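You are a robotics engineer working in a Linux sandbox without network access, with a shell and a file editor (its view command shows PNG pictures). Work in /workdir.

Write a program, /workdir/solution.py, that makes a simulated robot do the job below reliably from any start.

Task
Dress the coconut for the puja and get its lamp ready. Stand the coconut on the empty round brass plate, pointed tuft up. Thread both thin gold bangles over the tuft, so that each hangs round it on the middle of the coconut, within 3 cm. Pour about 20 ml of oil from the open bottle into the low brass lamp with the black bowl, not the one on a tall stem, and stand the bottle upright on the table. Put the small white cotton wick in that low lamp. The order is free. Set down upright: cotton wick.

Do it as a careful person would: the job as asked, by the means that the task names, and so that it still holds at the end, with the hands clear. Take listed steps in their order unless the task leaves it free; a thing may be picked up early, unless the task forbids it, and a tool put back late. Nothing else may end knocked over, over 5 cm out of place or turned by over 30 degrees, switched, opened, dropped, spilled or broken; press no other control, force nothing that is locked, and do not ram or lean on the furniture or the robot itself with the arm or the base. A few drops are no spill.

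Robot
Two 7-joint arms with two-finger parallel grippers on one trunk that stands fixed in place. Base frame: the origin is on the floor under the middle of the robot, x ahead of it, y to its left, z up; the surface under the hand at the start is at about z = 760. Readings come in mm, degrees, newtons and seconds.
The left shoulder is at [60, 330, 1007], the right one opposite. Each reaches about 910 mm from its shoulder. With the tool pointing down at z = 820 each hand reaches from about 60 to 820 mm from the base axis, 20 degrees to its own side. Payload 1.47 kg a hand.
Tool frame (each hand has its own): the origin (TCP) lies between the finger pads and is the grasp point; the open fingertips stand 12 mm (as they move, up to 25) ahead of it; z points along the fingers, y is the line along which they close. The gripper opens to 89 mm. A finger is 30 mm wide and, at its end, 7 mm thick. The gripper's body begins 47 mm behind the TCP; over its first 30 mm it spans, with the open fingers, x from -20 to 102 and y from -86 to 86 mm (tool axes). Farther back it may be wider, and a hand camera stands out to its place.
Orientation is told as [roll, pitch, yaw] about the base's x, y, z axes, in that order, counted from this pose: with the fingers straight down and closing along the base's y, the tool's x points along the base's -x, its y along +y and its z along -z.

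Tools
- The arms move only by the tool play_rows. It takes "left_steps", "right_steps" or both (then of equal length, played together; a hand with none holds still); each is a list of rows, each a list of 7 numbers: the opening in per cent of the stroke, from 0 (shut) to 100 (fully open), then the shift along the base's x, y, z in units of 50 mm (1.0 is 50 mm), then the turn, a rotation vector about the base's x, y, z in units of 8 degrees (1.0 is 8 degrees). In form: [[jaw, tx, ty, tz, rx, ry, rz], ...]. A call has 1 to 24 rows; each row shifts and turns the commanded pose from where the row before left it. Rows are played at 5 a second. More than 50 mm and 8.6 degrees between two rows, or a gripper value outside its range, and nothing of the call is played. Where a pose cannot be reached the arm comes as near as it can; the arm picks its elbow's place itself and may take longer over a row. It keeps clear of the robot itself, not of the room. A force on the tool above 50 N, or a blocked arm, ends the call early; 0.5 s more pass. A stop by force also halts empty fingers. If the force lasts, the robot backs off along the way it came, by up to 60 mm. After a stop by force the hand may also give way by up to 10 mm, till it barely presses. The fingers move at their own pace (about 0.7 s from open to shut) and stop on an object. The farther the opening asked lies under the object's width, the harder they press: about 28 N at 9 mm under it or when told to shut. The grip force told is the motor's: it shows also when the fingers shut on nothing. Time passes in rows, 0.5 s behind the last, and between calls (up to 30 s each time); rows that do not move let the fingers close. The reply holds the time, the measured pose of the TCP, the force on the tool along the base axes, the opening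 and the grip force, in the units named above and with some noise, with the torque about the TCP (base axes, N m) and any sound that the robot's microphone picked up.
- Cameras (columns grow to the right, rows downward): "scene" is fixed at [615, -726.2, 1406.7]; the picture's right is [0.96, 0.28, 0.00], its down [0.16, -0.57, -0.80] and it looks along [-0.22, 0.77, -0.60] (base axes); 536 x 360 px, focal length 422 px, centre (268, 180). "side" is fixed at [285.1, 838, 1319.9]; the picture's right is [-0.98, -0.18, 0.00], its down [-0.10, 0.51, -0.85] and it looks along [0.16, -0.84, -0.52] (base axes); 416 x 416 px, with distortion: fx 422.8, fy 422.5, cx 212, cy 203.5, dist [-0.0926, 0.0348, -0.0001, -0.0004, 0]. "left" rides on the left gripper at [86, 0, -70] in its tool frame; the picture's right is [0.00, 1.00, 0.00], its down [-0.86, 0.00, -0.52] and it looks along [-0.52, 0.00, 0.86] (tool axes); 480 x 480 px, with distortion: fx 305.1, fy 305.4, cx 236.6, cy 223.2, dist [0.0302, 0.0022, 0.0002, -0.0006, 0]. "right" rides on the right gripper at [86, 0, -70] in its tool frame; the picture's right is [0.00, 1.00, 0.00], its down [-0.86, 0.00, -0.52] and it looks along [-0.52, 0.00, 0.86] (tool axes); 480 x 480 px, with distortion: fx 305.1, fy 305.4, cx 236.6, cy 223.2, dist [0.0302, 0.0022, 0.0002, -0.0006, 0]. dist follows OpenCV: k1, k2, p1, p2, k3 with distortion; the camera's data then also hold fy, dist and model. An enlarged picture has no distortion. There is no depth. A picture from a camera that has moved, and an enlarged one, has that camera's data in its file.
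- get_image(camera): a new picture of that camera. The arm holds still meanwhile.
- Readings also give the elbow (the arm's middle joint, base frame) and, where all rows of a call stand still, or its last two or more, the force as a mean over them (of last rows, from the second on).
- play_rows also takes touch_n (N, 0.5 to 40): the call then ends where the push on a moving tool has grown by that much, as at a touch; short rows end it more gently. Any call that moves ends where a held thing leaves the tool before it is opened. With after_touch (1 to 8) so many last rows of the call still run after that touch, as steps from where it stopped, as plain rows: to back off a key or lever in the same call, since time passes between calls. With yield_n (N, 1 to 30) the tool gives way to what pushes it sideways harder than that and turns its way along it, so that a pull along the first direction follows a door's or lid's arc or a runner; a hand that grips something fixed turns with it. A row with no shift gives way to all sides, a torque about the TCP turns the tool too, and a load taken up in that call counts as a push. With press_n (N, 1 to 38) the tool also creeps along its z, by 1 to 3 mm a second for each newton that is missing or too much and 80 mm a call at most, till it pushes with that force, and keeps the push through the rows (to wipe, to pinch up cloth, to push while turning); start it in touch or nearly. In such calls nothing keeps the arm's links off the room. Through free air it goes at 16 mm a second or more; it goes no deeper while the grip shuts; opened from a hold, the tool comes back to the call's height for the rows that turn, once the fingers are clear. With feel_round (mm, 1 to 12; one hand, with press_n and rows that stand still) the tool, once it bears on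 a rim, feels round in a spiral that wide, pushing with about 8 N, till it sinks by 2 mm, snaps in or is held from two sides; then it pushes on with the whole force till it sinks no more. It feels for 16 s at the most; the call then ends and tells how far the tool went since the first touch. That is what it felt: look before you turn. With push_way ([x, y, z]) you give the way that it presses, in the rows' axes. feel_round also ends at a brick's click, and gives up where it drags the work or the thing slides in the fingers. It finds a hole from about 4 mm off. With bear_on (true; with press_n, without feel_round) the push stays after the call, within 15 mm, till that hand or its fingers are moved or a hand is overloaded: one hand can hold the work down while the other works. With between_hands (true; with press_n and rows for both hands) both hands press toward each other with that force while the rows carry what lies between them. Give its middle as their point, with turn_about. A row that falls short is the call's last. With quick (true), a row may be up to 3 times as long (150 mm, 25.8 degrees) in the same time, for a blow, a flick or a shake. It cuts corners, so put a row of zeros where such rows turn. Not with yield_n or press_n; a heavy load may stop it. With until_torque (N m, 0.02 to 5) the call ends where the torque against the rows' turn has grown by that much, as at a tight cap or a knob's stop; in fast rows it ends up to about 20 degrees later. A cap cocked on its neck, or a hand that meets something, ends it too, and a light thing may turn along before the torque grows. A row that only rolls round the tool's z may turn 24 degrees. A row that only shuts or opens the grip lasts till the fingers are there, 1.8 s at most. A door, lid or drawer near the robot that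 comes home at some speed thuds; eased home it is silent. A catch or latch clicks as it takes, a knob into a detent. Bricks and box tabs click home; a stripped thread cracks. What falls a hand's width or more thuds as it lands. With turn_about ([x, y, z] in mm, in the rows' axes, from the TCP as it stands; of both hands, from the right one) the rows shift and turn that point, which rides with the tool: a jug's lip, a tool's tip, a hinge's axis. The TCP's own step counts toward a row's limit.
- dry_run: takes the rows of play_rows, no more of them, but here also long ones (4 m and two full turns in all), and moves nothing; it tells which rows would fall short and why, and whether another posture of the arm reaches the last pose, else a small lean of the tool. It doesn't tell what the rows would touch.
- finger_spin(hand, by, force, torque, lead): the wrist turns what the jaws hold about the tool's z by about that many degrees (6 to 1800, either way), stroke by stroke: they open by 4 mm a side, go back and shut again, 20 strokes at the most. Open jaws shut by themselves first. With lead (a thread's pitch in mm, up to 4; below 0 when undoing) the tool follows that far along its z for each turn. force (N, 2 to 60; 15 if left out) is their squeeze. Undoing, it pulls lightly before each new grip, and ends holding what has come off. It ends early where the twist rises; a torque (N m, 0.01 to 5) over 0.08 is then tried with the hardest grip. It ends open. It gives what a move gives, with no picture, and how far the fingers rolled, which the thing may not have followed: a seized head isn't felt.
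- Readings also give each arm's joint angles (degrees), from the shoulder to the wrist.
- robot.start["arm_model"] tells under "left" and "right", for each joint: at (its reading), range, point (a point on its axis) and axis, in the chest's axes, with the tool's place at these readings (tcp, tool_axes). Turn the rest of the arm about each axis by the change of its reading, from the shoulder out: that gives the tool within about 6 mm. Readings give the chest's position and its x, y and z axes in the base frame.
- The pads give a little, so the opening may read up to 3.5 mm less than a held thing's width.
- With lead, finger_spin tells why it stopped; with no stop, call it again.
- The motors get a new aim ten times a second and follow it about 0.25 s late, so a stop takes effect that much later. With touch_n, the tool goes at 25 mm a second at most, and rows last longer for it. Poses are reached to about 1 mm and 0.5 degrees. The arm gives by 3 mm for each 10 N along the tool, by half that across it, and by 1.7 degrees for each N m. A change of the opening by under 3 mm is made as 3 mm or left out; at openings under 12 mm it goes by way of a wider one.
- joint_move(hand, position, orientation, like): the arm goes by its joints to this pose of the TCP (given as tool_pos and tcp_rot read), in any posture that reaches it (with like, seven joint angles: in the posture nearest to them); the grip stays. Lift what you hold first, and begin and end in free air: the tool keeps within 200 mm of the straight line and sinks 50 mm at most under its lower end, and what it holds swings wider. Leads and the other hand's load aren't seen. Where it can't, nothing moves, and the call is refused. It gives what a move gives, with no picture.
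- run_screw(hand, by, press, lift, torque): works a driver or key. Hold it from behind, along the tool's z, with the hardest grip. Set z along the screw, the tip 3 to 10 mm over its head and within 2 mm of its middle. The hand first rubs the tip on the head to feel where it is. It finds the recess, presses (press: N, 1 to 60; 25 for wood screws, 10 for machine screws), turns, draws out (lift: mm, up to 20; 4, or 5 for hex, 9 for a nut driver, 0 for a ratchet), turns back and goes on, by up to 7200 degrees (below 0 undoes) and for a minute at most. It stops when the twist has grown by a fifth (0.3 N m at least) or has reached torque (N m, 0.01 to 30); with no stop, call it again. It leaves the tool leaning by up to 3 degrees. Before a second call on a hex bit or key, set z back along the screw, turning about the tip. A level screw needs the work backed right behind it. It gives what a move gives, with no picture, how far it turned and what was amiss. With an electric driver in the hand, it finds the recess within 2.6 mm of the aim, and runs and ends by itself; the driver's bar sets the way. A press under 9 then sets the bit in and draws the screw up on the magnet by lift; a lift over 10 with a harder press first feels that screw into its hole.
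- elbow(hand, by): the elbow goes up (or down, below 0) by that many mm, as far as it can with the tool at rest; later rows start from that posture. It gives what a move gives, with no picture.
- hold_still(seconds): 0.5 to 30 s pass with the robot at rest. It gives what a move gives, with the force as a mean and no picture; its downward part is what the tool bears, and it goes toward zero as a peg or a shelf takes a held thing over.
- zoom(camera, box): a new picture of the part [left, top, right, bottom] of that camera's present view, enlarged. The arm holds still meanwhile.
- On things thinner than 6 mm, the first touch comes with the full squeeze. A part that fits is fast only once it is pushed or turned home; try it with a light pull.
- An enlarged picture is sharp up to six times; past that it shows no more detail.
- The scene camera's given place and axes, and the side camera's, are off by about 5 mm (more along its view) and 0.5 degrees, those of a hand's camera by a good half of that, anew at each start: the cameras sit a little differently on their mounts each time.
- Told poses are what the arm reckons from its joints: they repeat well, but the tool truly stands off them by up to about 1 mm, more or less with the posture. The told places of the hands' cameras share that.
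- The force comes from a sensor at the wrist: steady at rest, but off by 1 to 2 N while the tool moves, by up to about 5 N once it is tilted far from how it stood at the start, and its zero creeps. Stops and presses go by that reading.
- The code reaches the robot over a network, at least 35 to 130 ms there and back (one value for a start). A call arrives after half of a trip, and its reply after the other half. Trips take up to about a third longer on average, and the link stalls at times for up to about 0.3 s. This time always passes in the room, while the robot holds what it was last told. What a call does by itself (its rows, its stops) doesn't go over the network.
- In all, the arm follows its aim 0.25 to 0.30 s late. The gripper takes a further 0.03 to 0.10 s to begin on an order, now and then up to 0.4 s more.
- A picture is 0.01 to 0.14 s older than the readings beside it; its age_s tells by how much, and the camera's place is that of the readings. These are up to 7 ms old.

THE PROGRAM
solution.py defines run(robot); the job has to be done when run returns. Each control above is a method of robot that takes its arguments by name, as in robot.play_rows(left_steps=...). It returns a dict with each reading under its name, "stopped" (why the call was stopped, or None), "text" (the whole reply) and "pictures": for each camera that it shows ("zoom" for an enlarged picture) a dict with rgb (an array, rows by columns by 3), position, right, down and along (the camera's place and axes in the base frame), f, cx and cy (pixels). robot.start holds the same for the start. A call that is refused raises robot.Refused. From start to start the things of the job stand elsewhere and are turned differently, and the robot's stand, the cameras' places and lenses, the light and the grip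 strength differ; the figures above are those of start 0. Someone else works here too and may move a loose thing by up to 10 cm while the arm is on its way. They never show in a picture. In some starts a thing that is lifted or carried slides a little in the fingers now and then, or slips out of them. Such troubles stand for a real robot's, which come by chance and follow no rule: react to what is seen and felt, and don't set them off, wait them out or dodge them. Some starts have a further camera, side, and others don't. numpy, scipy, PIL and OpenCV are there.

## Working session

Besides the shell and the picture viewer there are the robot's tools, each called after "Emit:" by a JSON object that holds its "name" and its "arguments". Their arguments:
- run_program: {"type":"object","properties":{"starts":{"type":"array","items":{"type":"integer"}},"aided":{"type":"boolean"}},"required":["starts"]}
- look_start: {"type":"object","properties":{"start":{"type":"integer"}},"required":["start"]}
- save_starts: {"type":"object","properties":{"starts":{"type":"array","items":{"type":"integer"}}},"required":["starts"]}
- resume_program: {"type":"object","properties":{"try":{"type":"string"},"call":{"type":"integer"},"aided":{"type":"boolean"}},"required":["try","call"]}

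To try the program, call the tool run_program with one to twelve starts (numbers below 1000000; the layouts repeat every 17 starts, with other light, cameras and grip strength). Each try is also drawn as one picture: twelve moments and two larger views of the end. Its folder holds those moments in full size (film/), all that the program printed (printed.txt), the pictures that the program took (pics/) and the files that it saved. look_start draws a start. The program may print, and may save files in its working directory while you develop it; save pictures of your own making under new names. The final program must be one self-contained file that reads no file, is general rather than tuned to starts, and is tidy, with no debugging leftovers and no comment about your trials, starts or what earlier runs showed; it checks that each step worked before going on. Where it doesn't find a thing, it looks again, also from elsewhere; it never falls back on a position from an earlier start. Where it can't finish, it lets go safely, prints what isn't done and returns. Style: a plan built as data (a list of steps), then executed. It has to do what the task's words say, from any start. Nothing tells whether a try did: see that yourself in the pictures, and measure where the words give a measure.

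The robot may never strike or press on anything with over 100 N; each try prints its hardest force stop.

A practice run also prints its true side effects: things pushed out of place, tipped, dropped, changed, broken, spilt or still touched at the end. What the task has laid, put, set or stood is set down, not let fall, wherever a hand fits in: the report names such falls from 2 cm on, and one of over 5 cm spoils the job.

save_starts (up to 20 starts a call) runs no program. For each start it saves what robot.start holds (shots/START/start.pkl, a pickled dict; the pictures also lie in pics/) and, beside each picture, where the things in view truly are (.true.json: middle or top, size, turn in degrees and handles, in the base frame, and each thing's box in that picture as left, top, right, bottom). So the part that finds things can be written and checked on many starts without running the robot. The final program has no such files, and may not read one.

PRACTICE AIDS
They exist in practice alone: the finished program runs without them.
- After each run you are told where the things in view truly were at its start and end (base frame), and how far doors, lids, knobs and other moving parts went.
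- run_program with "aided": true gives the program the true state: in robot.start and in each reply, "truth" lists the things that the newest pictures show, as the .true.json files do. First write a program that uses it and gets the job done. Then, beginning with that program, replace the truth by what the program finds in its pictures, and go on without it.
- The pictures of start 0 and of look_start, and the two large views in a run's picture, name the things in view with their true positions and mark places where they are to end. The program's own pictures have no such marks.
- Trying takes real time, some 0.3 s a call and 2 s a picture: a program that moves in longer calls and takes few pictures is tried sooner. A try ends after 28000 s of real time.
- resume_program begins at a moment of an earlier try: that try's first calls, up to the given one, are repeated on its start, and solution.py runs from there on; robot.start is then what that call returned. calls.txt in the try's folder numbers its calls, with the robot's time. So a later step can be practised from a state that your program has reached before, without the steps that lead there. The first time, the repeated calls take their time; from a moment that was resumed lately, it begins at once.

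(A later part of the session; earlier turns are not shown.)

Emit:
{"name": "run_program", "arguments": {"starts": [100,101,102,103,104,105,106,107,108,109,110,111]}}

```text
start 100: the program ran to its end; ended at 359 s after 289 calls; force stops 0; side effects: none; picture: runs/017_start100/film.png
truly, at the start (base frame, mm): coconut middle [523.0, 276.0, 838.0], turned -83.0 degrees; brass flower plate middle [495.0, 30.0, 769.0], turned -90.0 degrees; gold bangle middle [383.0, 308.0, 762.0], turned 152.0 degrees; gold bangle middle [554.0, -186.0, 762.0], turned 8.0 degrees; lamp oil bottle middle [675.0, -369.0, 834.0], turned 0.0 degrees; low brass lamp middle [390.0, -239.0, 781.0], turned -66.0 degrees; puja table top [720.0, 50.0, 760.0], turned -90.0 degrees; cotton wick middle [373.0, 446.0, 774.0], turned 140.0 degrees; kubera lamp top [395.0, -237.0, 782.0], turned -66.0 degrees
truly, at the end (base frame, mm): coconut middle [491.0, 28.0, 842.0], turned -79.0 degrees; brass flower plate middle [495.0, 30.0, 769.0], turned -90.0 degrees; gold bangle middle [489.0, 24.0, 878.0], turned 123.0 degrees; gold bangle middle [492.0, 29.0, 874.0], turned 33.0 degrees; lamp oil bottle middle [675.0, -368.0, 834.0], turned 1.0 degrees; low brass lamp middle [390.0, -239.0, 781.0], turned -66.0 degrees; puja table top [720.0, 50.0, 760.0], turned -90.0 degrees; cotton wick middle [395.0, -235.0, 796.0], turned 57.0 degrees; kubera lamp top [395.0, -237.0, 782.0], turned -66.0 degrees; oil bottle cap middle [600.0, -370.0, 767.0], turned -90.0 degrees
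truly, parts that move: locker door turns from 0 (shut) to 120 (open) degrees: 0 at the start, 0 to 0 on the way, 0 at the end; rubber key tag turns from 0 (shut) to 100 (open) degrees: -0 at the start, -0 to -0 on the way, -0 at the end; large split ring turns from 0 (shut) to 110 (open) degrees: -0 at the start, -0 to -0 on the way, -0 at the end; medallion turns from 0 (shut) to 100 (open) degrees: 0 at the start, 0 to 0 on the way, 0 at the end; cash box lock turns from 0 (shut) to 90 (open) degrees: 0 at the start, 0 to 0 on the way, 0 at the end; cash box lid turns from 0 (shut) to 105 (open) degrees: -0 at the start, -0 to -0 on the way, -0 at the end
All steps are done.

start 101: the program ran to its end; ended at 365 s after 305 calls; force stops 0; side effects: none; picture: runs/017_start101/film.png
truly, at the start (base frame, mm): coconut middle [580.0, 150.0, 838.0], turned -90.0 degrees; brass flower plate middle [545.0, -20.0, 769.0], turned -90.0 degrees; gold bangle middle [436.0, 227.0, 762.0], turned -46.0 degrees; gold bangle middle [497.0, -194.0, 762.0], turned -157.0 degrees; lamp oil bottle middle [461.0, -283.0, 834.0], turned -82.0 degrees; low brass lamp middle [640.0, -325.0, 781.0], turned -4.0 degrees; puja table top [770.0, 0.0, 760.0], turned -90.0 degrees; cotton wick middle [371.0, 398.0, 774.0], turned 175.0 degrees; kubera lamp top [640.0, -319.0, 782.0], turned -4.0 degrees; cash box lock middle [702.0, 555.0, 826.0], turned to 0.0 degrees (shut 0.0, open 90.0); oil bottle cap middle [650.0, -420.0, 767.0], turned -90.0 degrees; cash box lid middle [746.0, 555.0, 840.0], turned to -0.0 degrees (shut 0.0, open 105.0)
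truly, at the end (base frame, mm): coconut middle [546.0, -19.0, 842.0], turned -93.0 degrees; brass flower plate middle [545.0, -20.0, 769.0], turned -90.0 degrees; gold bangle middle [547.0, -17.0, 878.0], turned -66.0 degrees; gold bangle middle [546.0, -19.0, 874.0], turned -142.0 degrees; lamp oil bottle middle [457.0, -280.0, 834.0], turned -79.0 degrees; low brass lamp middle [640.0, -325.0, 781.0], turned -4.0 degrees; puja table top [770.0, 0.0, 760.0], turned -90.0 degrees; cotton wick middle [641.0, -315.0, 796.0], turned 146.0 degrees; kubera lamp top [640.0, -319.0, 782.0], turned -4.0 degrees
truly, parts that move: cash box lock turns from 0 (shut) to 90 (open) degrees: 0 at the start, 0 to 0 on the way, 0 at the end; cash box lid turns from 0 (shut) to 105 (open) degrees: -0 at the start, -0 to -0 on the way, -0 at the end; locker door turns from 0 (shut) to 120 (open) degrees: 0 at the start, 0 to 0 on the way, 0 at the end; rubber key tag turns from 0 (shut) to 100 (open) degrees: -0 at the start, -0 to -0 on the way, -0 at the end; large split ring turns from 0 (shut) to 110 (open) degrees: -0 at the start, -0 to -0 on the way, -0 at the end; medallion turns from 0 (shut) to 100 (open) degrees: 0 at the start, 0 to 0 on the way, 0 at the end
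stand the wick in the lamp: the wick is not where it was
All steps are done.

start 102: the program ran to its end; ended at 390 s after 313 calls; force stops 0; side effects: none; picture: runs/017_start102/film.png
truly, at the start (base frame, mm): coconut middle [473.0, 178.0, 838.0], turned 100.0 degrees; brass flower plate middle [545.0, -20.0, 769.0], turned -90.0 degrees; gold bangle middle [525.0, 370.0, 762.0], turned 53.0 degrees; gold bangle middle [485.0, -191.0, 762.0], turned 9.0 degrees; lamp oil bottle middle [647.0, -316.0, 834.0], turned -137.0 degrees; low brass lamp middle [584.0, -200.0, 781.0], turned -90.0 degrees; puja table top [770.0, 0.0, 760.0], turned -90.0 degrees; cotton wick middle [547.0, 286.0, 774.0], turned 120.0 degrees; kubera lamp top [590.0, -200.0, 782.0], turned -90.0 degrees
truly, at the end (base frame, mm): coconut middle [546.0, -19.0, 842.0], turned 101.0 degrees; brass flower plate middle [545.0, -20.0, 769.0], turned -90.0 degrees; gold bangle middle [546.0, -19.0, 873.0], turned 13.0 degrees; gold bangle middle [545.0, -19.0, 877.0], turned 22.0 degrees; lamp oil bottle middle [645.0, -310.0, 834.0], turned -133.0 degrees; low brass lamp middle [584.0, -200.0, 781.0], turned -90.0 degrees; puja table top [770.0, 0.0, 760.0], turned -90.0 degrees; cotton wick middle [590.0, -199.0, 796.0], turned 99.0 degrees; kubera lamp top [590.0, -200.0, 782.0], turned -90.0 degrees
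truly, parts that move: locker door turns from 0 (shut) to 120 (open) degrees: 0 at the start, 0 to 0 on the way, 0 at the end; rubber key tag turns from 0 (shut) to 100 (open) degrees: -0 at the start, -0 to -0 on the way, -0 at the end; large split ring turns from 0 (shut) to 110 (open) degrees: -0 at the start, -0 to -0 on the way, -0 at the end; medallion turns from 0 (shut) to 100 (open) degrees: 0 at the start, 0 to 0 on the way, 0 at the end; cash box lock turns from 0 (shut) to 90 (open) degrees: 0 at the start, 0 to 0 on the way, 0 at the end
stand the wick in the lamp: the wick is not where it was
All steps are done.

start 103: the program ran to its end; ended at 651 s after 428 calls; force stops 0; side effects: coconut tipped; picture: runs/017_start103/film.png
truly, at the start (base frame, mm): coconut middle [580.0, 383.0, 838.0], turned 89.0 degrees; brass flower plate middle [545.0, 30.0, 769.0], turned -90.0 degrees; gold bangle middle [473.0, 240.0, 762.0], turned -89.0 degrees; gold bangle middle [487.0, -137.0, 762.0], turned 12.0 degrees; lamp oil bottle middle [481.0, -489.0, 834.0], turned 22.0 degrees; low brass lamp middle [647.0, -263.0, 781.0], turned 90.0 degrees; puja table top [770.0, 50.0, 760.0], turned -90.0 degrees; cotton wick middle [569.0, 515.0, 774.0], turned -169.0 degrees; kubera lamp top [641.0, -263.0, 782.0], turned 90.0 degrees; cash box lock middle [702.0, 605.0, 826.0], turned to 0.0 degrees (shut 0.0, open 90.0)
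truly, at the end (base frame, mm): coconut middle [501.0, 545.0, 804.0], turned 4.0 degrees; brass flower plate middle [545.0, 30.0, 769.0], turned -90.0 degrees; gold bangle middle [473.0, 240.0, 762.0], turned -89.0 degrees; gold bangle middle [487.0, -137.0, 762.0], turned 12.0 degrees; lamp oil bottle middle [482.0, -491.0, 834.0], turned 22.0 degrees; low brass lamp middle [647.0, -263.0, 781.0], turned 90.0 degrees; puja table top [770.0, 50.0, 760.0], turned -90.0 degrees; cotton wick middle [569.0, 515.0, 774.0], turned -169.0 degrees; kubera lamp top [641.0, -263.0, 782.0], turned 90.0 degrees
truly, parts that move: cash box lock turns from 0 (shut) to 90 (open) degrees: 0 at the start, 0 to 0 on the way, 0 at the end; locker door turns from 0 (shut) to 120 (open) degrees: 0 at the start, 0 to 0 on the way, 0 at the end; rubber key tag turns from 0 (shut) to 100 (open) degrees: -0 at the start, -0 to -0 on the way, -0 at the end; large split ring turns from 0 (shut) to 110 (open) degrees: -0 at the start, -0 to -0 on the way, -0 at the end; medallion turns from 0 (shut) to 100 (open) degrees: 0 at the start, 0 to 0 on the way, 0 at the end; cash box lid turns from 0 (shut) to 105 (open) degrees: -0 at the start, -0 to -0 on the way, -0 at the end
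stand the coconut on the plate: the coconut is not where it was
stand the coconut on the plate: the coconut is not upright
stand the coconut on the plate: the coconut is not upright
stand the coconut on the plate: the coconut is not upright
stand the coconut on the plate: the coconut is not upright
stand the coconut on the plate: the coconut is not upright
stand the coconut on the plate: the coconut is not upright
stand the coconut on the plate: the coconut is not upright
thread the first bangle: a pose is out of reach
thread the first bangle: a pose is out of reach
thread the first bangle: a pose is out of reach
thread the first bangle: a pose is out of reach
thread the first bangle: a pose is out of reach
thread the first bangle: a pose is out of reach
thread the second bangle: a pose is out of reach
thread the second bangle: a pose is out of reach
thread the second bangle: a pose is out of reach
thread the second bangle: a pose is out of reach
thread the second bangle: a pose is out of reach
thread the second bangle: a pose is out of reach
stand the wick in the lamp: could not find the wick
stand the wick in the lamp: could not find the wick
stand the wick in the lamp: could not find the wick
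stand the wick in the lamp: could not find the wick
stand the wick in the lamp: could not find the wick
stand the wick in the lamp: could not find the wick
stand the wick in the lamp: could not find the wick
stand the wick in the lamp: could not find the wick
see that the coconut is still on the plate: the coconut is not upright
see that the coconut is still on the plate: the coconut is not upright
see that the coconut is still on the plate: the coconut is not upright
Not done: stand the coconut on the plate; thread the first bangle; thread the second bangle; stand the wick in the lamp; see that the coconut is still on the plate

start 104: the program ran to its end; ended at 391 s after 314 calls; force stops 0; side effects: none; picture: runs/017_start104/film.png
truly, at the start (base frame, mm): coconut middle [580.0, 200.0, 838.0], turned -90.0 degrees; brass flower plate middle [545.0, 30.0, 769.0], turned -90.0 degrees; gold bangle middle [512.0, 398.0, 762.0], turned 97.0 degrees; gold bangle middle [433.0, -141.0, 762.0], turned -35.0 degrees; lamp oil bottle middle [569.0, -323.0, 834.0], turned -61.0 degrees; low brass lamp middle [421.0, -304.0, 781.0], turned 2.0 degrees; puja table top [770.0, 50.0, 760.0], turned -90.0 degrees; cotton wick middle [397.0, 415.0, 774.0], turned -178.0 degrees; kubera lamp top [421.0, -298.0, 782.0], turned 2.0 degrees; oil bottle cap middle [650.0, -370.0, 767.0], turned -90.0 degrees; right table drawer middle [550.0, -230.0, 663.0], slid to 0.0 (shut 0.0, open 260.0)
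truly, at the end (base frame, mm): coconut middle [544.0, 33.0, 842.0], turned -92.0 degrees; brass flower plate middle [545.0, 30.0, 769.0], turned -90.0 degrees; gold bangle middle [544.0, 32.0, 878.0], turned -100.0 degrees; gold bangle middle [544.0, 33.0, 874.0], turned -2.0 degrees; lamp oil bottle middle [568.0, -322.0, 834.0], turned -64.0 degrees; low brass lamp middle [421.0, -304.0, 781.0], turned 2.0 degrees; puja table top [770.0, 50.0, 760.0], turned -90.0 degrees; cotton wick middle [425.0, -297.0, 796.0], turned 92.0 degrees; kubera lamp top [421.0, -298.0, 782.0], turned 2.0 degrees
truly, parts that move: right table drawer slides from 0 (shut) to 260 (open) mm: 0 at the start, 0 to 0 on the way, 0 at the end; locker door turns from 0 (shut) to 120 (open) degrees: 0 at the start, 0 to 0 on the way, 0 at the end; rubber key tag turns from 0 (shut) to 100 (open) degrees: -0 at the start, -0 to -0 on the way, -0 at the end; large split ring turns from 0 (shut) to 110 (open) degrees: -0 at the start, -0 to -0 on the way, -0 at the end; medallion turns from 0 (shut) to 100 (open) degrees: 0 at the start, 0 to 0 on the way, 0 at the end; left table drawer slides from 0 (shut) to 260 (open) mm: 0 at the start, 0 to 0 on the way, 0 at the end; cash box lock turns from 0 (shut) to 90 (open) degrees: 0 at the start, 0 to 0 on the way, 0 at the end
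thread the first bangle: stopped in row 7 (right hand): the held thing left the tool; the commanded pose is now the measured one
thread the second bangle: stopped in row 4 (left hand): the held thing left the tool; the commanded pose is now the measured one
All steps are done.

start 105: the program ran to its end; ended at 354 s after 296 calls; force stops 0; side effects: none; picture: runs/017_start105/film.png
truly, at the start (base frame, mm): coconut middle [560.0, 274.0, 838.0], turned -3.0 degrees; brass flower plate middle [485.0, 7.0, 769.0], turned 33.0 degrees; gold bangle middle [433.0, 361.0, 762.0], turned 129.0 degrees; gold bangle middle [408.0, -211.0, 762.0], turned 148.0 degrees; lamp oil bottle middle [470.0, -475.0, 834.0], turned 141.0 degrees; low brass lamp middle [445.0, -353.0, 781.0], turned -7.0 degrees; puja table top [770.0, 50.0, 760.0], turned -90.0 degrees; cotton wick middle [545.0, 381.0, 774.0], turned 141.0 degrees; kubera lamp top [446.0, -347.0, 782.0], turned -7.0 degrees; oil bottle cap middle [650.0, -370.0, 767.0], turned -90.0 degrees; right table drawer middle [550.0, -230.0, 663.0], slid to 0.0 (shut 0.0, open 260.0)
truly, at the end (base frame, mm): coconut middle [485.0, 4.0, 842.0], turned -5.0 degrees; brass flower plate middle [485.0, 7.0, 769.0], turned 33.0 degrees; gold bangle middle [485.0, 3.0, 873.0], turned 88.0 degrees; gold bangle middle [485.0, 6.0, 877.0], turned 168.0 degrees; lamp oil bottle middle [469.0, -474.0, 834.0], turned 141.0 degrees; low brass lamp middle [445.0, -353.0, 781.0], turned -7.0 degrees; puja table top [770.0, 50.0, 760.0], turned -90.0 degrees; cotton wick middle [448.0, -347.0, 796.0], turned 54.0 degrees; kubera lamp top [446.0, -347.0, 782.0], turned -7.0 degrees
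truly, parts that move: right table drawer slides from 0 (shut) to 260 (open) mm: 0 at the start, 0 to 0 on the way, 0 at the end; rubber key tag turns from 0 (shut) to 100 (open) degrees: -0 at the start, -0 to -0 on the way, -0 at the end; large split ring turns from 0 (shut) to 110 (open) degrees: -0 at the start, -0 to -0 on the way, -0 at the end; medallion turns from 0 (shut) to 100 (open) degrees: 0 at the start, 0 to 0 on the way, 0 at the end; left table drawer slides from 0 (shut) to 260 (open) mm: 0 at the start, 0 to 0 on the way, 0 at the end
All steps are done.

start 106: the program ran to its end; ended at 351 s after 279 calls; force stops 0; side effects: none; picture: runs/017_start106/film.png
truly, at the start (base frame, mm): coconut middle [529.0, 201.0, 838.0], turned -107.0 degrees; brass flower plate middle [545.0, 30.0, 769.0], turned -90.0 degrees; gold bangle middle [475.0, 333.0, 762.0], turned 0.0 degrees; gold bangle middle [418.0, -161.0, 762.0], turned -65.0 degrees; lamp oil bottle middle [426.0, -397.0, 834.0], turned -117.0 degrees; low brass lamp middle [550.0, -290.0, 781.0], turned -137.0 degrees; puja table top [770.0, 50.0, 760.0], turned -90.0 degrees; cotton wick middle [630.0, 363.0, 774.0], turned -159.0 degrees; kubera lamp top [554.0, -294.0, 782.0], turned -137.0 degrees; oil bottle cap middle [650.0, -370.0, 767.0], turned -90.0 degrees; right table drawer middle [550.0, -230.0, 663.0], slid to 0.0 (shut 0.0, open 260.0)
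truly, at the end (base frame, mm): coconut middle [543.0, 29.0, 842.0], turned -105.0 degrees; brass flower plate middle [545.0, 30.0, 769.0], turned -90.0 degrees; gold bangle middle [543.0, 29.0, 874.0], turned -33.0 degrees; gold bangle middle [545.0, 28.0, 878.0], turned -53.0 degrees; lamp oil bottle middle [427.0, -397.0, 834.0], turned -117.0 degrees; low brass lamp middle [550.0, -290.0, 781.0], turned -137.0 degrees; puja table top [770.0, 50.0, 760.0], turned -90.0 degrees; cotton wick middle [557.0, -294.0, 796.0], turned 117.0 degrees; kubera lamp top [554.0, -294.0, 782.0], turned -137.0 degrees
truly, parts that move: right table drawer slides from 0 (shut) to 260 (open) mm: 0 at the start, 0 to 0 on the way, 0 at the end; locker door turns from 0 (shut) to 120 (open) degrees: 0 at the start, 0 to 0 on the way, 0 at the end; rubber key tag turns from 0 (shut) to 100 (open) degrees: -0 at the start, -0 to -0 on the way, -0 at the end; large split ring turns from 0 (shut) to 110 (open) degrees: -0 at the start, -0 to -0 on the way, -0 at the end; medallion turns from 0 (shut) to 100 (open) degrees: 0 at the start, 0 to 0 on the way, 0 at the end; left table drawer slides from 0 (shut) to 260 (open) mm: 0 at the start, 0 to 0 on the way, 0 at the end
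All steps are done.

start 107: the program ran to its end; ended at 376 s after 297 calls; force stops 0; side effects: none; picture: runs/017_start107/film.png
truly, at the start (base frame, mm): coconut middle [530.0, 150.0, 838.0], turned -90.0 degrees; brass flower plate middle [495.0, -20.0, 769.0], turned -90.0 degrees; gold bangle middle [385.0, 322.0, 762.0], turned -148.0 degrees; gold bangle middle [393.0, -233.0, 762.0], turned -64.0 degrees; lamp oil bottle middle [409.0, -338.0, 834.0], turned 100.0 degrees; low brass lamp middle [534.0, -200.0, 781.0], turned -90.0 degrees; puja table top [720.0, 0.0, 760.0], turned -90.0 degrees; cotton wick middle [463.0, 230.0, 774.0], turned -6.0 degrees; kubera lamp top [540.0, -200.0, 782.0], turned -90.0 degrees; rose petal middle [677.0, 310.0, 766.0], turned 96.0 degrees; rose petal middle [649.0, 347.0, 766.0], turned 66.0 degrees; rose petal middle [673.0, 335.0, 766.0], turned -100.0 degrees; rubber key tag middle [711.0, -3.0, 783.0], turned to -0.0 degrees (shut 0.0, open 100.0); rose petal middle [704.0, 301.0, 766.0], turned -33.0 degrees; rose petal middle [671.0, 369.0, 766.0], turned -108.0 degrees; rose petal middle [710.0, 317.0, 766.0], turned 142.0 degrees
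truly, at the end (base frame, mm): coconut middle [498.0, -20.0, 842.0], turned -89.0 degrees; brass flower plate middle [495.0, -20.0, 769.0], turned -90.0 degrees; gold bangle middle [498.0, -20.0, 874.0], turned 175.0 degrees; gold bangle middle [499.0, -21.0, 878.0], turned -73.0 degrees; lamp oil bottle middle [408.0, -337.0, 834.0], turned 100.0 degrees; low brass lamp middle [534.0, -200.0, 781.0], turned -90.0 degrees; puja table top [720.0, 0.0, 760.0], turned -90.0 degrees; cotton wick middle [538.0, -201.0, 796.0], turned -61.0 degrees; kubera lamp top [540.0, -200.0, 782.0], turned -90.0 degrees
truly, parts that move: rubber key tag turns from 0 (shut) to 100 (open) degrees: -0 at the start, -0 to -0 on the way, -0 at the end; large split ring turns from 0 (shut) to 110 (open) degrees: -0 at the start, -0 to -0 on the way, -0 at the end; medallion turns from 0 (shut) to 100 (open) degrees: 0 at the start, 0 to 0 on the way, 0 at the end
All steps are done.

start 108: the program ran to its end; ended at 332 s after 269 calls; force stops 0; side effects: none; picture: runs/017_start108/film.png
truly, at the start (base frame, mm): coconut middle [580.0, 200.0, 838.0], turned -90.0 degrees; brass flower plate middle [545.0, 30.0, 769.0], turned -90.0 degrees; gold bangle middle [440.0, 211.0, 762.0], turned -8.0 degrees; gold bangle middle [421.0, -221.0, 762.0], turned -96.0 degrees; lamp oil bottle middle [431.0, -437.0, 834.0], turned 156.0 degrees; low brass lamp middle [534.0, -166.0, 781.0], turned -167.0 degrees; puja table top [770.0, 50.0, 760.0], turned -90.0 degrees; cotton wick middle [538.0, 370.0, 774.0], turned -144.0 degrees; kubera lamp top [535.0, -171.0, 782.0], turned -167.0 degrees
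truly, at the end (base frame, mm): coconut middle [545.0, 33.0, 842.0], turned -89.0 degrees; brass flower plate middle [545.0, 30.0, 769.0], turned -90.0 degrees; gold bangle middle [546.0, 35.0, 878.0], turned -22.0 degrees; gold bangle middle [544.0, 33.0, 874.0], turned -75.0 degrees; lamp oil bottle middle [432.0, -439.0, 834.0], turned 156.0 degrees; low brass lamp middle [534.0, -166.0, 781.0], turned -167.0 degrees; puja table top [770.0, 50.0, 760.0], turned -90.0 degrees; cotton wick middle [537.0, -172.0, 796.0], turned 166.0 degrees; kubera lamp top [535.0, -171.0, 782.0], turned -167.0 degrees
truly, parts that move: rubber key tag turns from 0 (shut) to 100 (open) degrees: -0 at the start, -0 to -0 on the way, -0 at the end; large split ring turns from 0 (shut) to 110 (open) degrees: -0 at the start, -0 to -0 on the way, -0 at the end; medallion turns from 0 (shut) to 100 (open) degrees: 0 at the start, 0 to 0 on the way, 0 at the end
All steps are done.

start 109: the program ran to its end; ended at 357 s after 294 calls; force stops 0; side effects: none; picture: runs/017_start109/film.png
truly, at the start (base frame, mm): coconut middle [578.0, 129.0, 838.0], turned 84.0 degrees; brass flower plate middle [545.0, -70.0, 769.0], turned -90.0 degrees; gold bangle middle [428.0, 198.0, 762.0], turned 52.0 degrees; gold bangle middle [559.0, -330.0, 762.0], turned 108.0 degrees; lamp oil bottle middle [441.0, -512.0, 834.0], turned 55.0 degrees; low brass lamp middle [425.0, -350.0, 781.0], turned -39.0 degrees; puja table top [770.0, -50.0, 760.0], turned -90.0 degrees; cotton wick middle [499.0, 258.0, 774.0], turned -173.0 degrees; kubera lamp top [429.0, -345.0, 782.0], turned -39.0 degrees
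truly, at the end (base frame, mm): coconut middle [545.0, -70.0, 842.0], turned 84.0 degrees; brass flower plate middle [545.0, -70.0, 769.0], turned -90.0 degrees; gold bangle middle [543.0, -69.0, 878.0], turned 33.0 degrees; gold bangle middle [543.0, -68.0, 874.0], turned 134.0 degrees; lamp oil bottle middle [445.0, -510.0, 834.0], turned 50.0 degrees; low brass lamp middle [425.0, -350.0, 781.0], turned -39.0 degrees; puja table top [770.0, -50.0, 760.0], turned -90.0 degrees; cotton wick middle [429.0, -342.0, 796.0], turned 113.0 degrees; kubera lamp top [429.0, -345.0, 782.0], turned -39.0 degrees
truly, parts that move: rubber key tag turns from 0 (shut) to 100 (open) degrees: -0 at the start, -0 to -0 on the way, -0 at the end; large split ring turns from 0 (shut) to 110 (open) degrees: -0 at the start, -0 to -0 on the way, -0 at the end; medallion turns from 0 (shut) to 100 (open) degrees: 0 at the start, 0 to 0 on the way, 0 at the end
All steps are done.

start 110: the program ran to its end; ended at 438 s after 350 calls; force stops 0; side effects: bangle was dropped, not set down; picture: runs/017_start110/film.png
truly, at the start (base frame, mm): coconut middle [530.0, 200.0, 838.0], turned -90.0 degrees; brass flower plate middle [495.0, 30.0, 769.0], turned -90.0 degrees; gold bangle middle [375.0, 254.0, 762.0], turned 126.0 degrees; gold bangle middle [382.0, -275.0, 762.0], turned -59.0 degrees; lamp oil bottle middle [576.0, -306.0, 834.0], turned -74.0 degrees; low brass lamp middle [389.0, -161.0, 781.0], turned 7.0 degrees; puja table top [720.0, 50.0, 760.0], turned -90.0 degrees; cotton wick middle [520.0, 377.0, 774.0], turned 144.0 degrees; kubera lamp top [388.0, -155.0, 782.0], turned 7.0 degrees; oil bottle cap middle [600.0, -370.0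, 767.0], turned -90.0 degrees; rose petal middle [677.0, 360.0, 766.0], turned 96.0 degrees; rose petal middle [649.0, 397.0, 766.0], turned 66.0 degrees; rubber key tag middle [711.0, 47.0, 783.0], turned to -0.0 degrees (shut 0.0, open 100.0); rose petal middle [673.0, 385.0, 766.0], turned -100.0 degrees; rose petal middle [704.0, 351.0, 766.0], turned -33.0 degrees; large split ring middle [726.0, 32.0, 769.0], turned to -0.0 degrees (shut 0.0, open 110.0)
truly, at the end (base frame, mm): coconut middle [497.0, 32.0, 842.0], turned -90.0 degrees; brass flower plate middle [495.0, 30.0, 769.0], turned -90.0 degrees; gold bangle middle [498.0, 34.0, 874.0], turned 132.0 degrees; gold bangle middle [441.0, -11.0, 775.0], turned 9.0 degrees; lamp oil bottle middle [577.0, -306.0, 834.0], turned -73.0 degrees; low brass lamp middle [389.0, -161.0, 781.0], turned 7.0 degrees; puja table top [720.0, 50.0, 760.0], turned -90.0 degrees; cotton wick middle [389.0, -154.0, 796.0], turned 83.0 degrees; kubera lamp top [388.0, -155.0, 782.0], turned 7.0 degrees; oil bottle cap middle [600.0, -370.0, 767.0], turned -90.0 degrees
truly, parts that move: rubber key tag turns from 0 (shut) to 100 (open) degrees: -0 at the start, -0 to -0 on the way, -0 at the end; large split ring turns from 0 (shut) to 110 (open) degrees: -0 at the start, -0 to -0 on the way, -0 at the end; locker door turns from 0 (shut) to 120 (open) degrees: 0 at the start, 0 to 0 on the way, 0 at the end; medallion turns from 0 (shut) to 100 (open) degrees: 0 at the start, 0 to 0 on the way, 0 at the end; cash box lock turns from 0 (shut) to 90 (open) degrees: 0 at the start, 0 to 0 on the way, 0 at the end; cash box lid turns from 0 (shut) to 105 (open) degrees: -0 at the start, -0 to -0 on the way, -0 at the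 end
thread the first bangle: stopped in row 4 (right hand): the held thing left the tool; the commanded pose is now the measured one
thread the second bangle: could not find the bangle
thread the second bangle: could not find the bangle
thread the second bangle: could not find the bangle
thread the second bangle: could not find the bangle
thread the second bangle: could not find the bangle
thread the second bangle: could not find the bangle
Not done: thread the second bangle

start 111: the program ran to its end; ended at 365 s after 277 calls; force stops 0; side effects: none; picture: runs/017_start111/film.png
truly, at the start (base frame, mm): coconut middle [512.0, 159.0, 838.0], turned -61.0 degrees; brass flower plate middle [595.0, -20.0, 769.0], turned -90.0 degrees; gold bangle middle [466.0, 330.0, 762.0], turned 35.0 degrees; gold bangle middle [438.0, -100.0, 762.0], turned 92.0 degrees; lamp oil bottle middle [469.0, -322.0, 834.0], turned 138.0 degrees; low brass lamp middle [592.0, -410.0, 781.0], turned -39.0 degrees; puja table top [820.0, 0.0, 760.0], turned -90.0 degrees; cotton wick middle [653.0, 458.0, 774.0], turned -18.0 degrees; kubera lamp top [596.0, -405.0, 782.0], turned -39.0 degrees
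truly, at the end (base frame, mm): coconut middle [598.0, -18.0, 842.0], turned -61.0 degrees; brass flower plate middle [595.0, -20.0, 769.0], turned -90.0 degrees; gold bangle middle [599.0, -15.0, 878.0], turned 3.0 degrees; gold bangle middle [596.0, -17.0, 874.0], turned 80.0 degrees; lamp oil bottle middle [469.0, -321.0, 834.0], turned 138.0 degrees; low brass lamp middle [592.0, -410.0, 781.0], turned -39.0 degrees; puja table top [820.0, 0.0, 760.0], turned -90.0 degrees; cotton wick middle [599.0, -405.0, 796.0], turned -70.0 degrees; kubera lamp top [596.0, -405.0, 782.0], turned -39.0 degrees
truly, parts that move: right table drawer slides from 0 (shut) to 260 (open) mm: 0 at the start, 0 to 0 on the way, 0 at the end; locker door turns from 0 (shut) to 120 (open) degrees: 0 at the start, 0 to 0 on the way, 0 at the end; rubber key tag turns from 0 (shut) to 100 (open) degrees: -0 at the start, -0 to -0 on the way, -0 at the end; large split ring turns from 0 (shut) to 110 (open) degrees: -0 at the start, -0 to -0 on the way, -0 at the end; medallion turns from 0 (shut) to 100 (open) degrees: 0 at the start, 0 to 0 on the way, 0 at the end; left table drawer slides from 0 (shut) to 260 (open) mm: 0 at the start, 0 to 0 on the way, 0 at the end; cash box lock turns from 0 (shut) to 90 (open) degrees: 0 at the start, 0 to 0 on the way, 0 at the end; cash box lid turns from 0 (shut) to 105 (open) degrees: -0 at the start, -0 to -0 on the way, -0 at the end
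All steps are done.
```

```bash
cd /workdir; wc -l src/*.py; cat src/a_head.py src/b_see.py
```

```text
   49 src/a_head.py
  100 src/b_see.py
  194 src/c_move.py
  115 src/d_scene.py
   26 src/dev.py
   48 src/e_gauge.py
  532 src/f_job.py
   32 src/g_run.py
 1096 total
"""Dress the coconut for the puja and get its lamp ready.

Lengths are in mm, angles in degrees and forces in N, all in the base frame.
The things are found with the two hand cameras; PLAN, at the end, lists the steps.
"""
import math
from collections import namedtuple
from contextlib import suppress

import cv2
import numpy as np
from scipy.ndimage import binary_erosion, binary_fill_holes
from scipy.spatial.transform import Rotation

TABLE = 760.0
UP = np.array([0.0, 0.0, 1.0])


class Setback(Exception):
    """A step did not go as planned; it is begun anew from a fresh look."""


def ensure(condition, trouble):
    if not condition:
        raise Setback(trouble)


def way(heading):
    """The level unit vector of a heading."""
    return np.array([math.cos(math.radians(heading)), math.sin(math.radians(heading)), 0.0])


def bearing(start, end):
    return math.degrees(math.atan2(end[1] - start[1], end[0] - start[0]))


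def apart(a, b):
    """The distance of two points as seen from above."""
    return math.hypot(a[0] - b[0], a[1] - b[1])


def above(spot, z):
    return np.array([spot[0], spot[1], z], float)


def ramp(value, zero, one):
    return np.clip((value - zero) / (one - zero), 0.0, 1.0)


# ---------------------------------------------------------------- seeing

# A thing is known by a level circle, at a height over its foot: a colour fills the
# ring `on` (inner and outer radius), and the colour `foil` is absent from the rings `off`.
Mark = namedtuple("Mark", "height colour on foil off least")
MARKS = {
    "plate": Mark(18, "brass", (79, 89.5), "brass", [(89.5, 99)], 0.45),
    "coconut": Mark(50, "husk", (35, 54), "husk", [(56, 70)], 0.35),
    "lamp": Mark(43, "dish", (33.5, 39), "dish", [(39.5, 47)], 0.42),
    "bottle": Mark(133, "red", (12.6, 15.6), "red", [(4, 9.5), (18.5, 23)], 0.3),
    "bangle": Mark(2.5, "gold", (32, 35), "gold", [(23, 28), (39, 44)], 0.3),
    "wick": Mark(5, "white", (0, 7.5), "solid", [(11, 17)], 0.55),
}
Sighting = namedtuple("Sighting", "score at")
NEAR_SIZES = (0.91, 0.94, 0.97, 1.0, 1.03, 1.06)   # from close by, the play in a camera's mount changes sizes


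def ring_kernel(radii, step):
    size = math.ceil(radii[1] / step) + 1
    radius = np.hypot(*np.mgrid[-size:size + 1, -size:size + 1]) * step
    kernel = ramp(radius, radii[1] + step / 2, radii[1] - step / 2)
    if radii[0] > 0:
        kernel *= ramp(radius, radii[0] - step / 2, radii[0] + step / 2)
    return (kernel / kernel.sum()).astype(np.float32)


def level_grid(centre, reach, step):
    """Points round a centre at its height, with rows along x and columns along y."""
    counts = np.ceil(np.broadcast_to(reach, 2) / step).astype(int)
    x, y = np.mgrid[-counts[0]:counts[0] + 1, -counts[1]:counts[1] + 1] * step
    return centre + np.stack([x, y, np.zeros_like(x)], -1)


class View:
    """A picture, sorted into colours by ratios that do not depend on the exposure."""

    def __init__(self, picture):
        self.camera = {key: np.asarray(value, float) for key, value in picture.items()
                       if key in ("position", "right", "down", "along", "f", "fy", "cx", "cy", "dist")
                       and value is not None}
        rgb = cv2.GaussianBlur(np.asarray(picture["rgb"], np.float32), (0, 0), 0.6)
        red, green, blue = cv2.split(np.log(rgb + 4))
        self.green = green
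        yellow, pale = green - (red + blue) / 2, blue - red
        woody = (np.abs(yellow) < 0.05) & (pale < -0.3)
        grey = ramp(pale, -0.52, -0.38) * ramp(green - np.median(green), 0.65, 0.5)
        yellow += 0.01
        pale -= np.percentile(pale[woody], 40) if woody.mean() > 0.15 else -0.65
        warm, cloth = ramp(pale, 0.45, 0.28), ramp(pale, 1.1, 1.3)
        wood = ramp(np.abs(yellow), 0.08, 0.05) * warm
        brass = ramp(yellow, 0.1, 0.2) * warm
        husk = ramp(yellow, 0.025, 0.065) * ramp(yellow, 0.22, 0.17) * ramp(pale, 0.25, 0.1)
        pool = binary_erosion(binary_fill_holes(brass > 0.5)) * (1 - husk)
        self.colours = {
            "wood": wood,
            "flat": np.maximum(wood, cloth),
            "solid": 1 - np.maximum(wood, cloth),
            "brass": brass,
            "dish": np.maximum(brass, pool),
            "gold": ramp(yellow, 0.02, 0.14) * warm,
            "husk": husk,
            "red": ramp(yellow, -0.02, -0.16) * warm,
            "grey": grey,
            "white": (1 - warm) * ramp(pale, 1.0, 0.85) * ramp(green, 4.0, 4.4),
        }

    def sample(self, layer, points):
        """The values of a layer of the picture at a 2-D array of points in the room."""
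        camera = self.camera
        rays = points - camera["position"]
        depth = np.maximum(rays @ camera["along"], 1.0)
        x, y = np.clip(rays @ camera["right"] / depth, -2, 2), np.clip(rays @ camera["down"] / depth, -2, 2)
        k1, k2, p1, p2, k3 = camera.get("dist", np.zeros(5))
        r2 = x * x + y * y
        gain = 1 + r2 * (k1 + r2 * (k2 + r2 * k3))
        u = camera["cx"] + camera["f"] * (x * gain + 2 * p1 * x * y + p2 * (r2 + 2 * x * x))
        v = camera["cy"] + camera.get("fy", camera["f"]) * (y * gain + 2 * p2 * x * y + p1 * (r2 + 2 * y * y))
        return cv2.remap(layer.astype(np.float32), u.astype(np.float32), v.astype(np.float32), cv2.INTER_LINEAR)

    def find(self, mark, near, reach, step=0.5, sizes=(1.0,)):
        """Where things with this mark stand on the level of `near`, within reach of it; best first."""
        rim = mark.off[-1][1] * max(sizes) + 2 * step
        grid = level_grid(near + mark.height * UP, np.add(reach, rim), step)
        colour, foil = (self.sample(self.colours[name], grid) for name in (mark.colour, mark.foil))

        def fit(size):
            on, *off = (ring_kernel(size * np.array(radii), step) for radii in (mark.on, *mark.off))
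            return cv2.filter2D(colour, -1, on) - 1.5 * np.max([cv2.filter2D(foil, -1, ring) for ring in off], axis=0)

        score = np.max([fit(size) for size in sizes], axis=0)
        inner = (slice(int(rim / step), -int(rim / step)),) * 2
        score, grid = score[inner], grid[inner]
        found = []
        while score.max() > mark.least and len(found) < 6:
            peak = np.unravel_index(score.argmax(), score.shape)
            found.append(Sighting(float(score[peak]), above(grid[peak], near[2])))
            score[np.linalg.norm(grid - grid[peak], axis=-1) < rim] = 0
        return found
```

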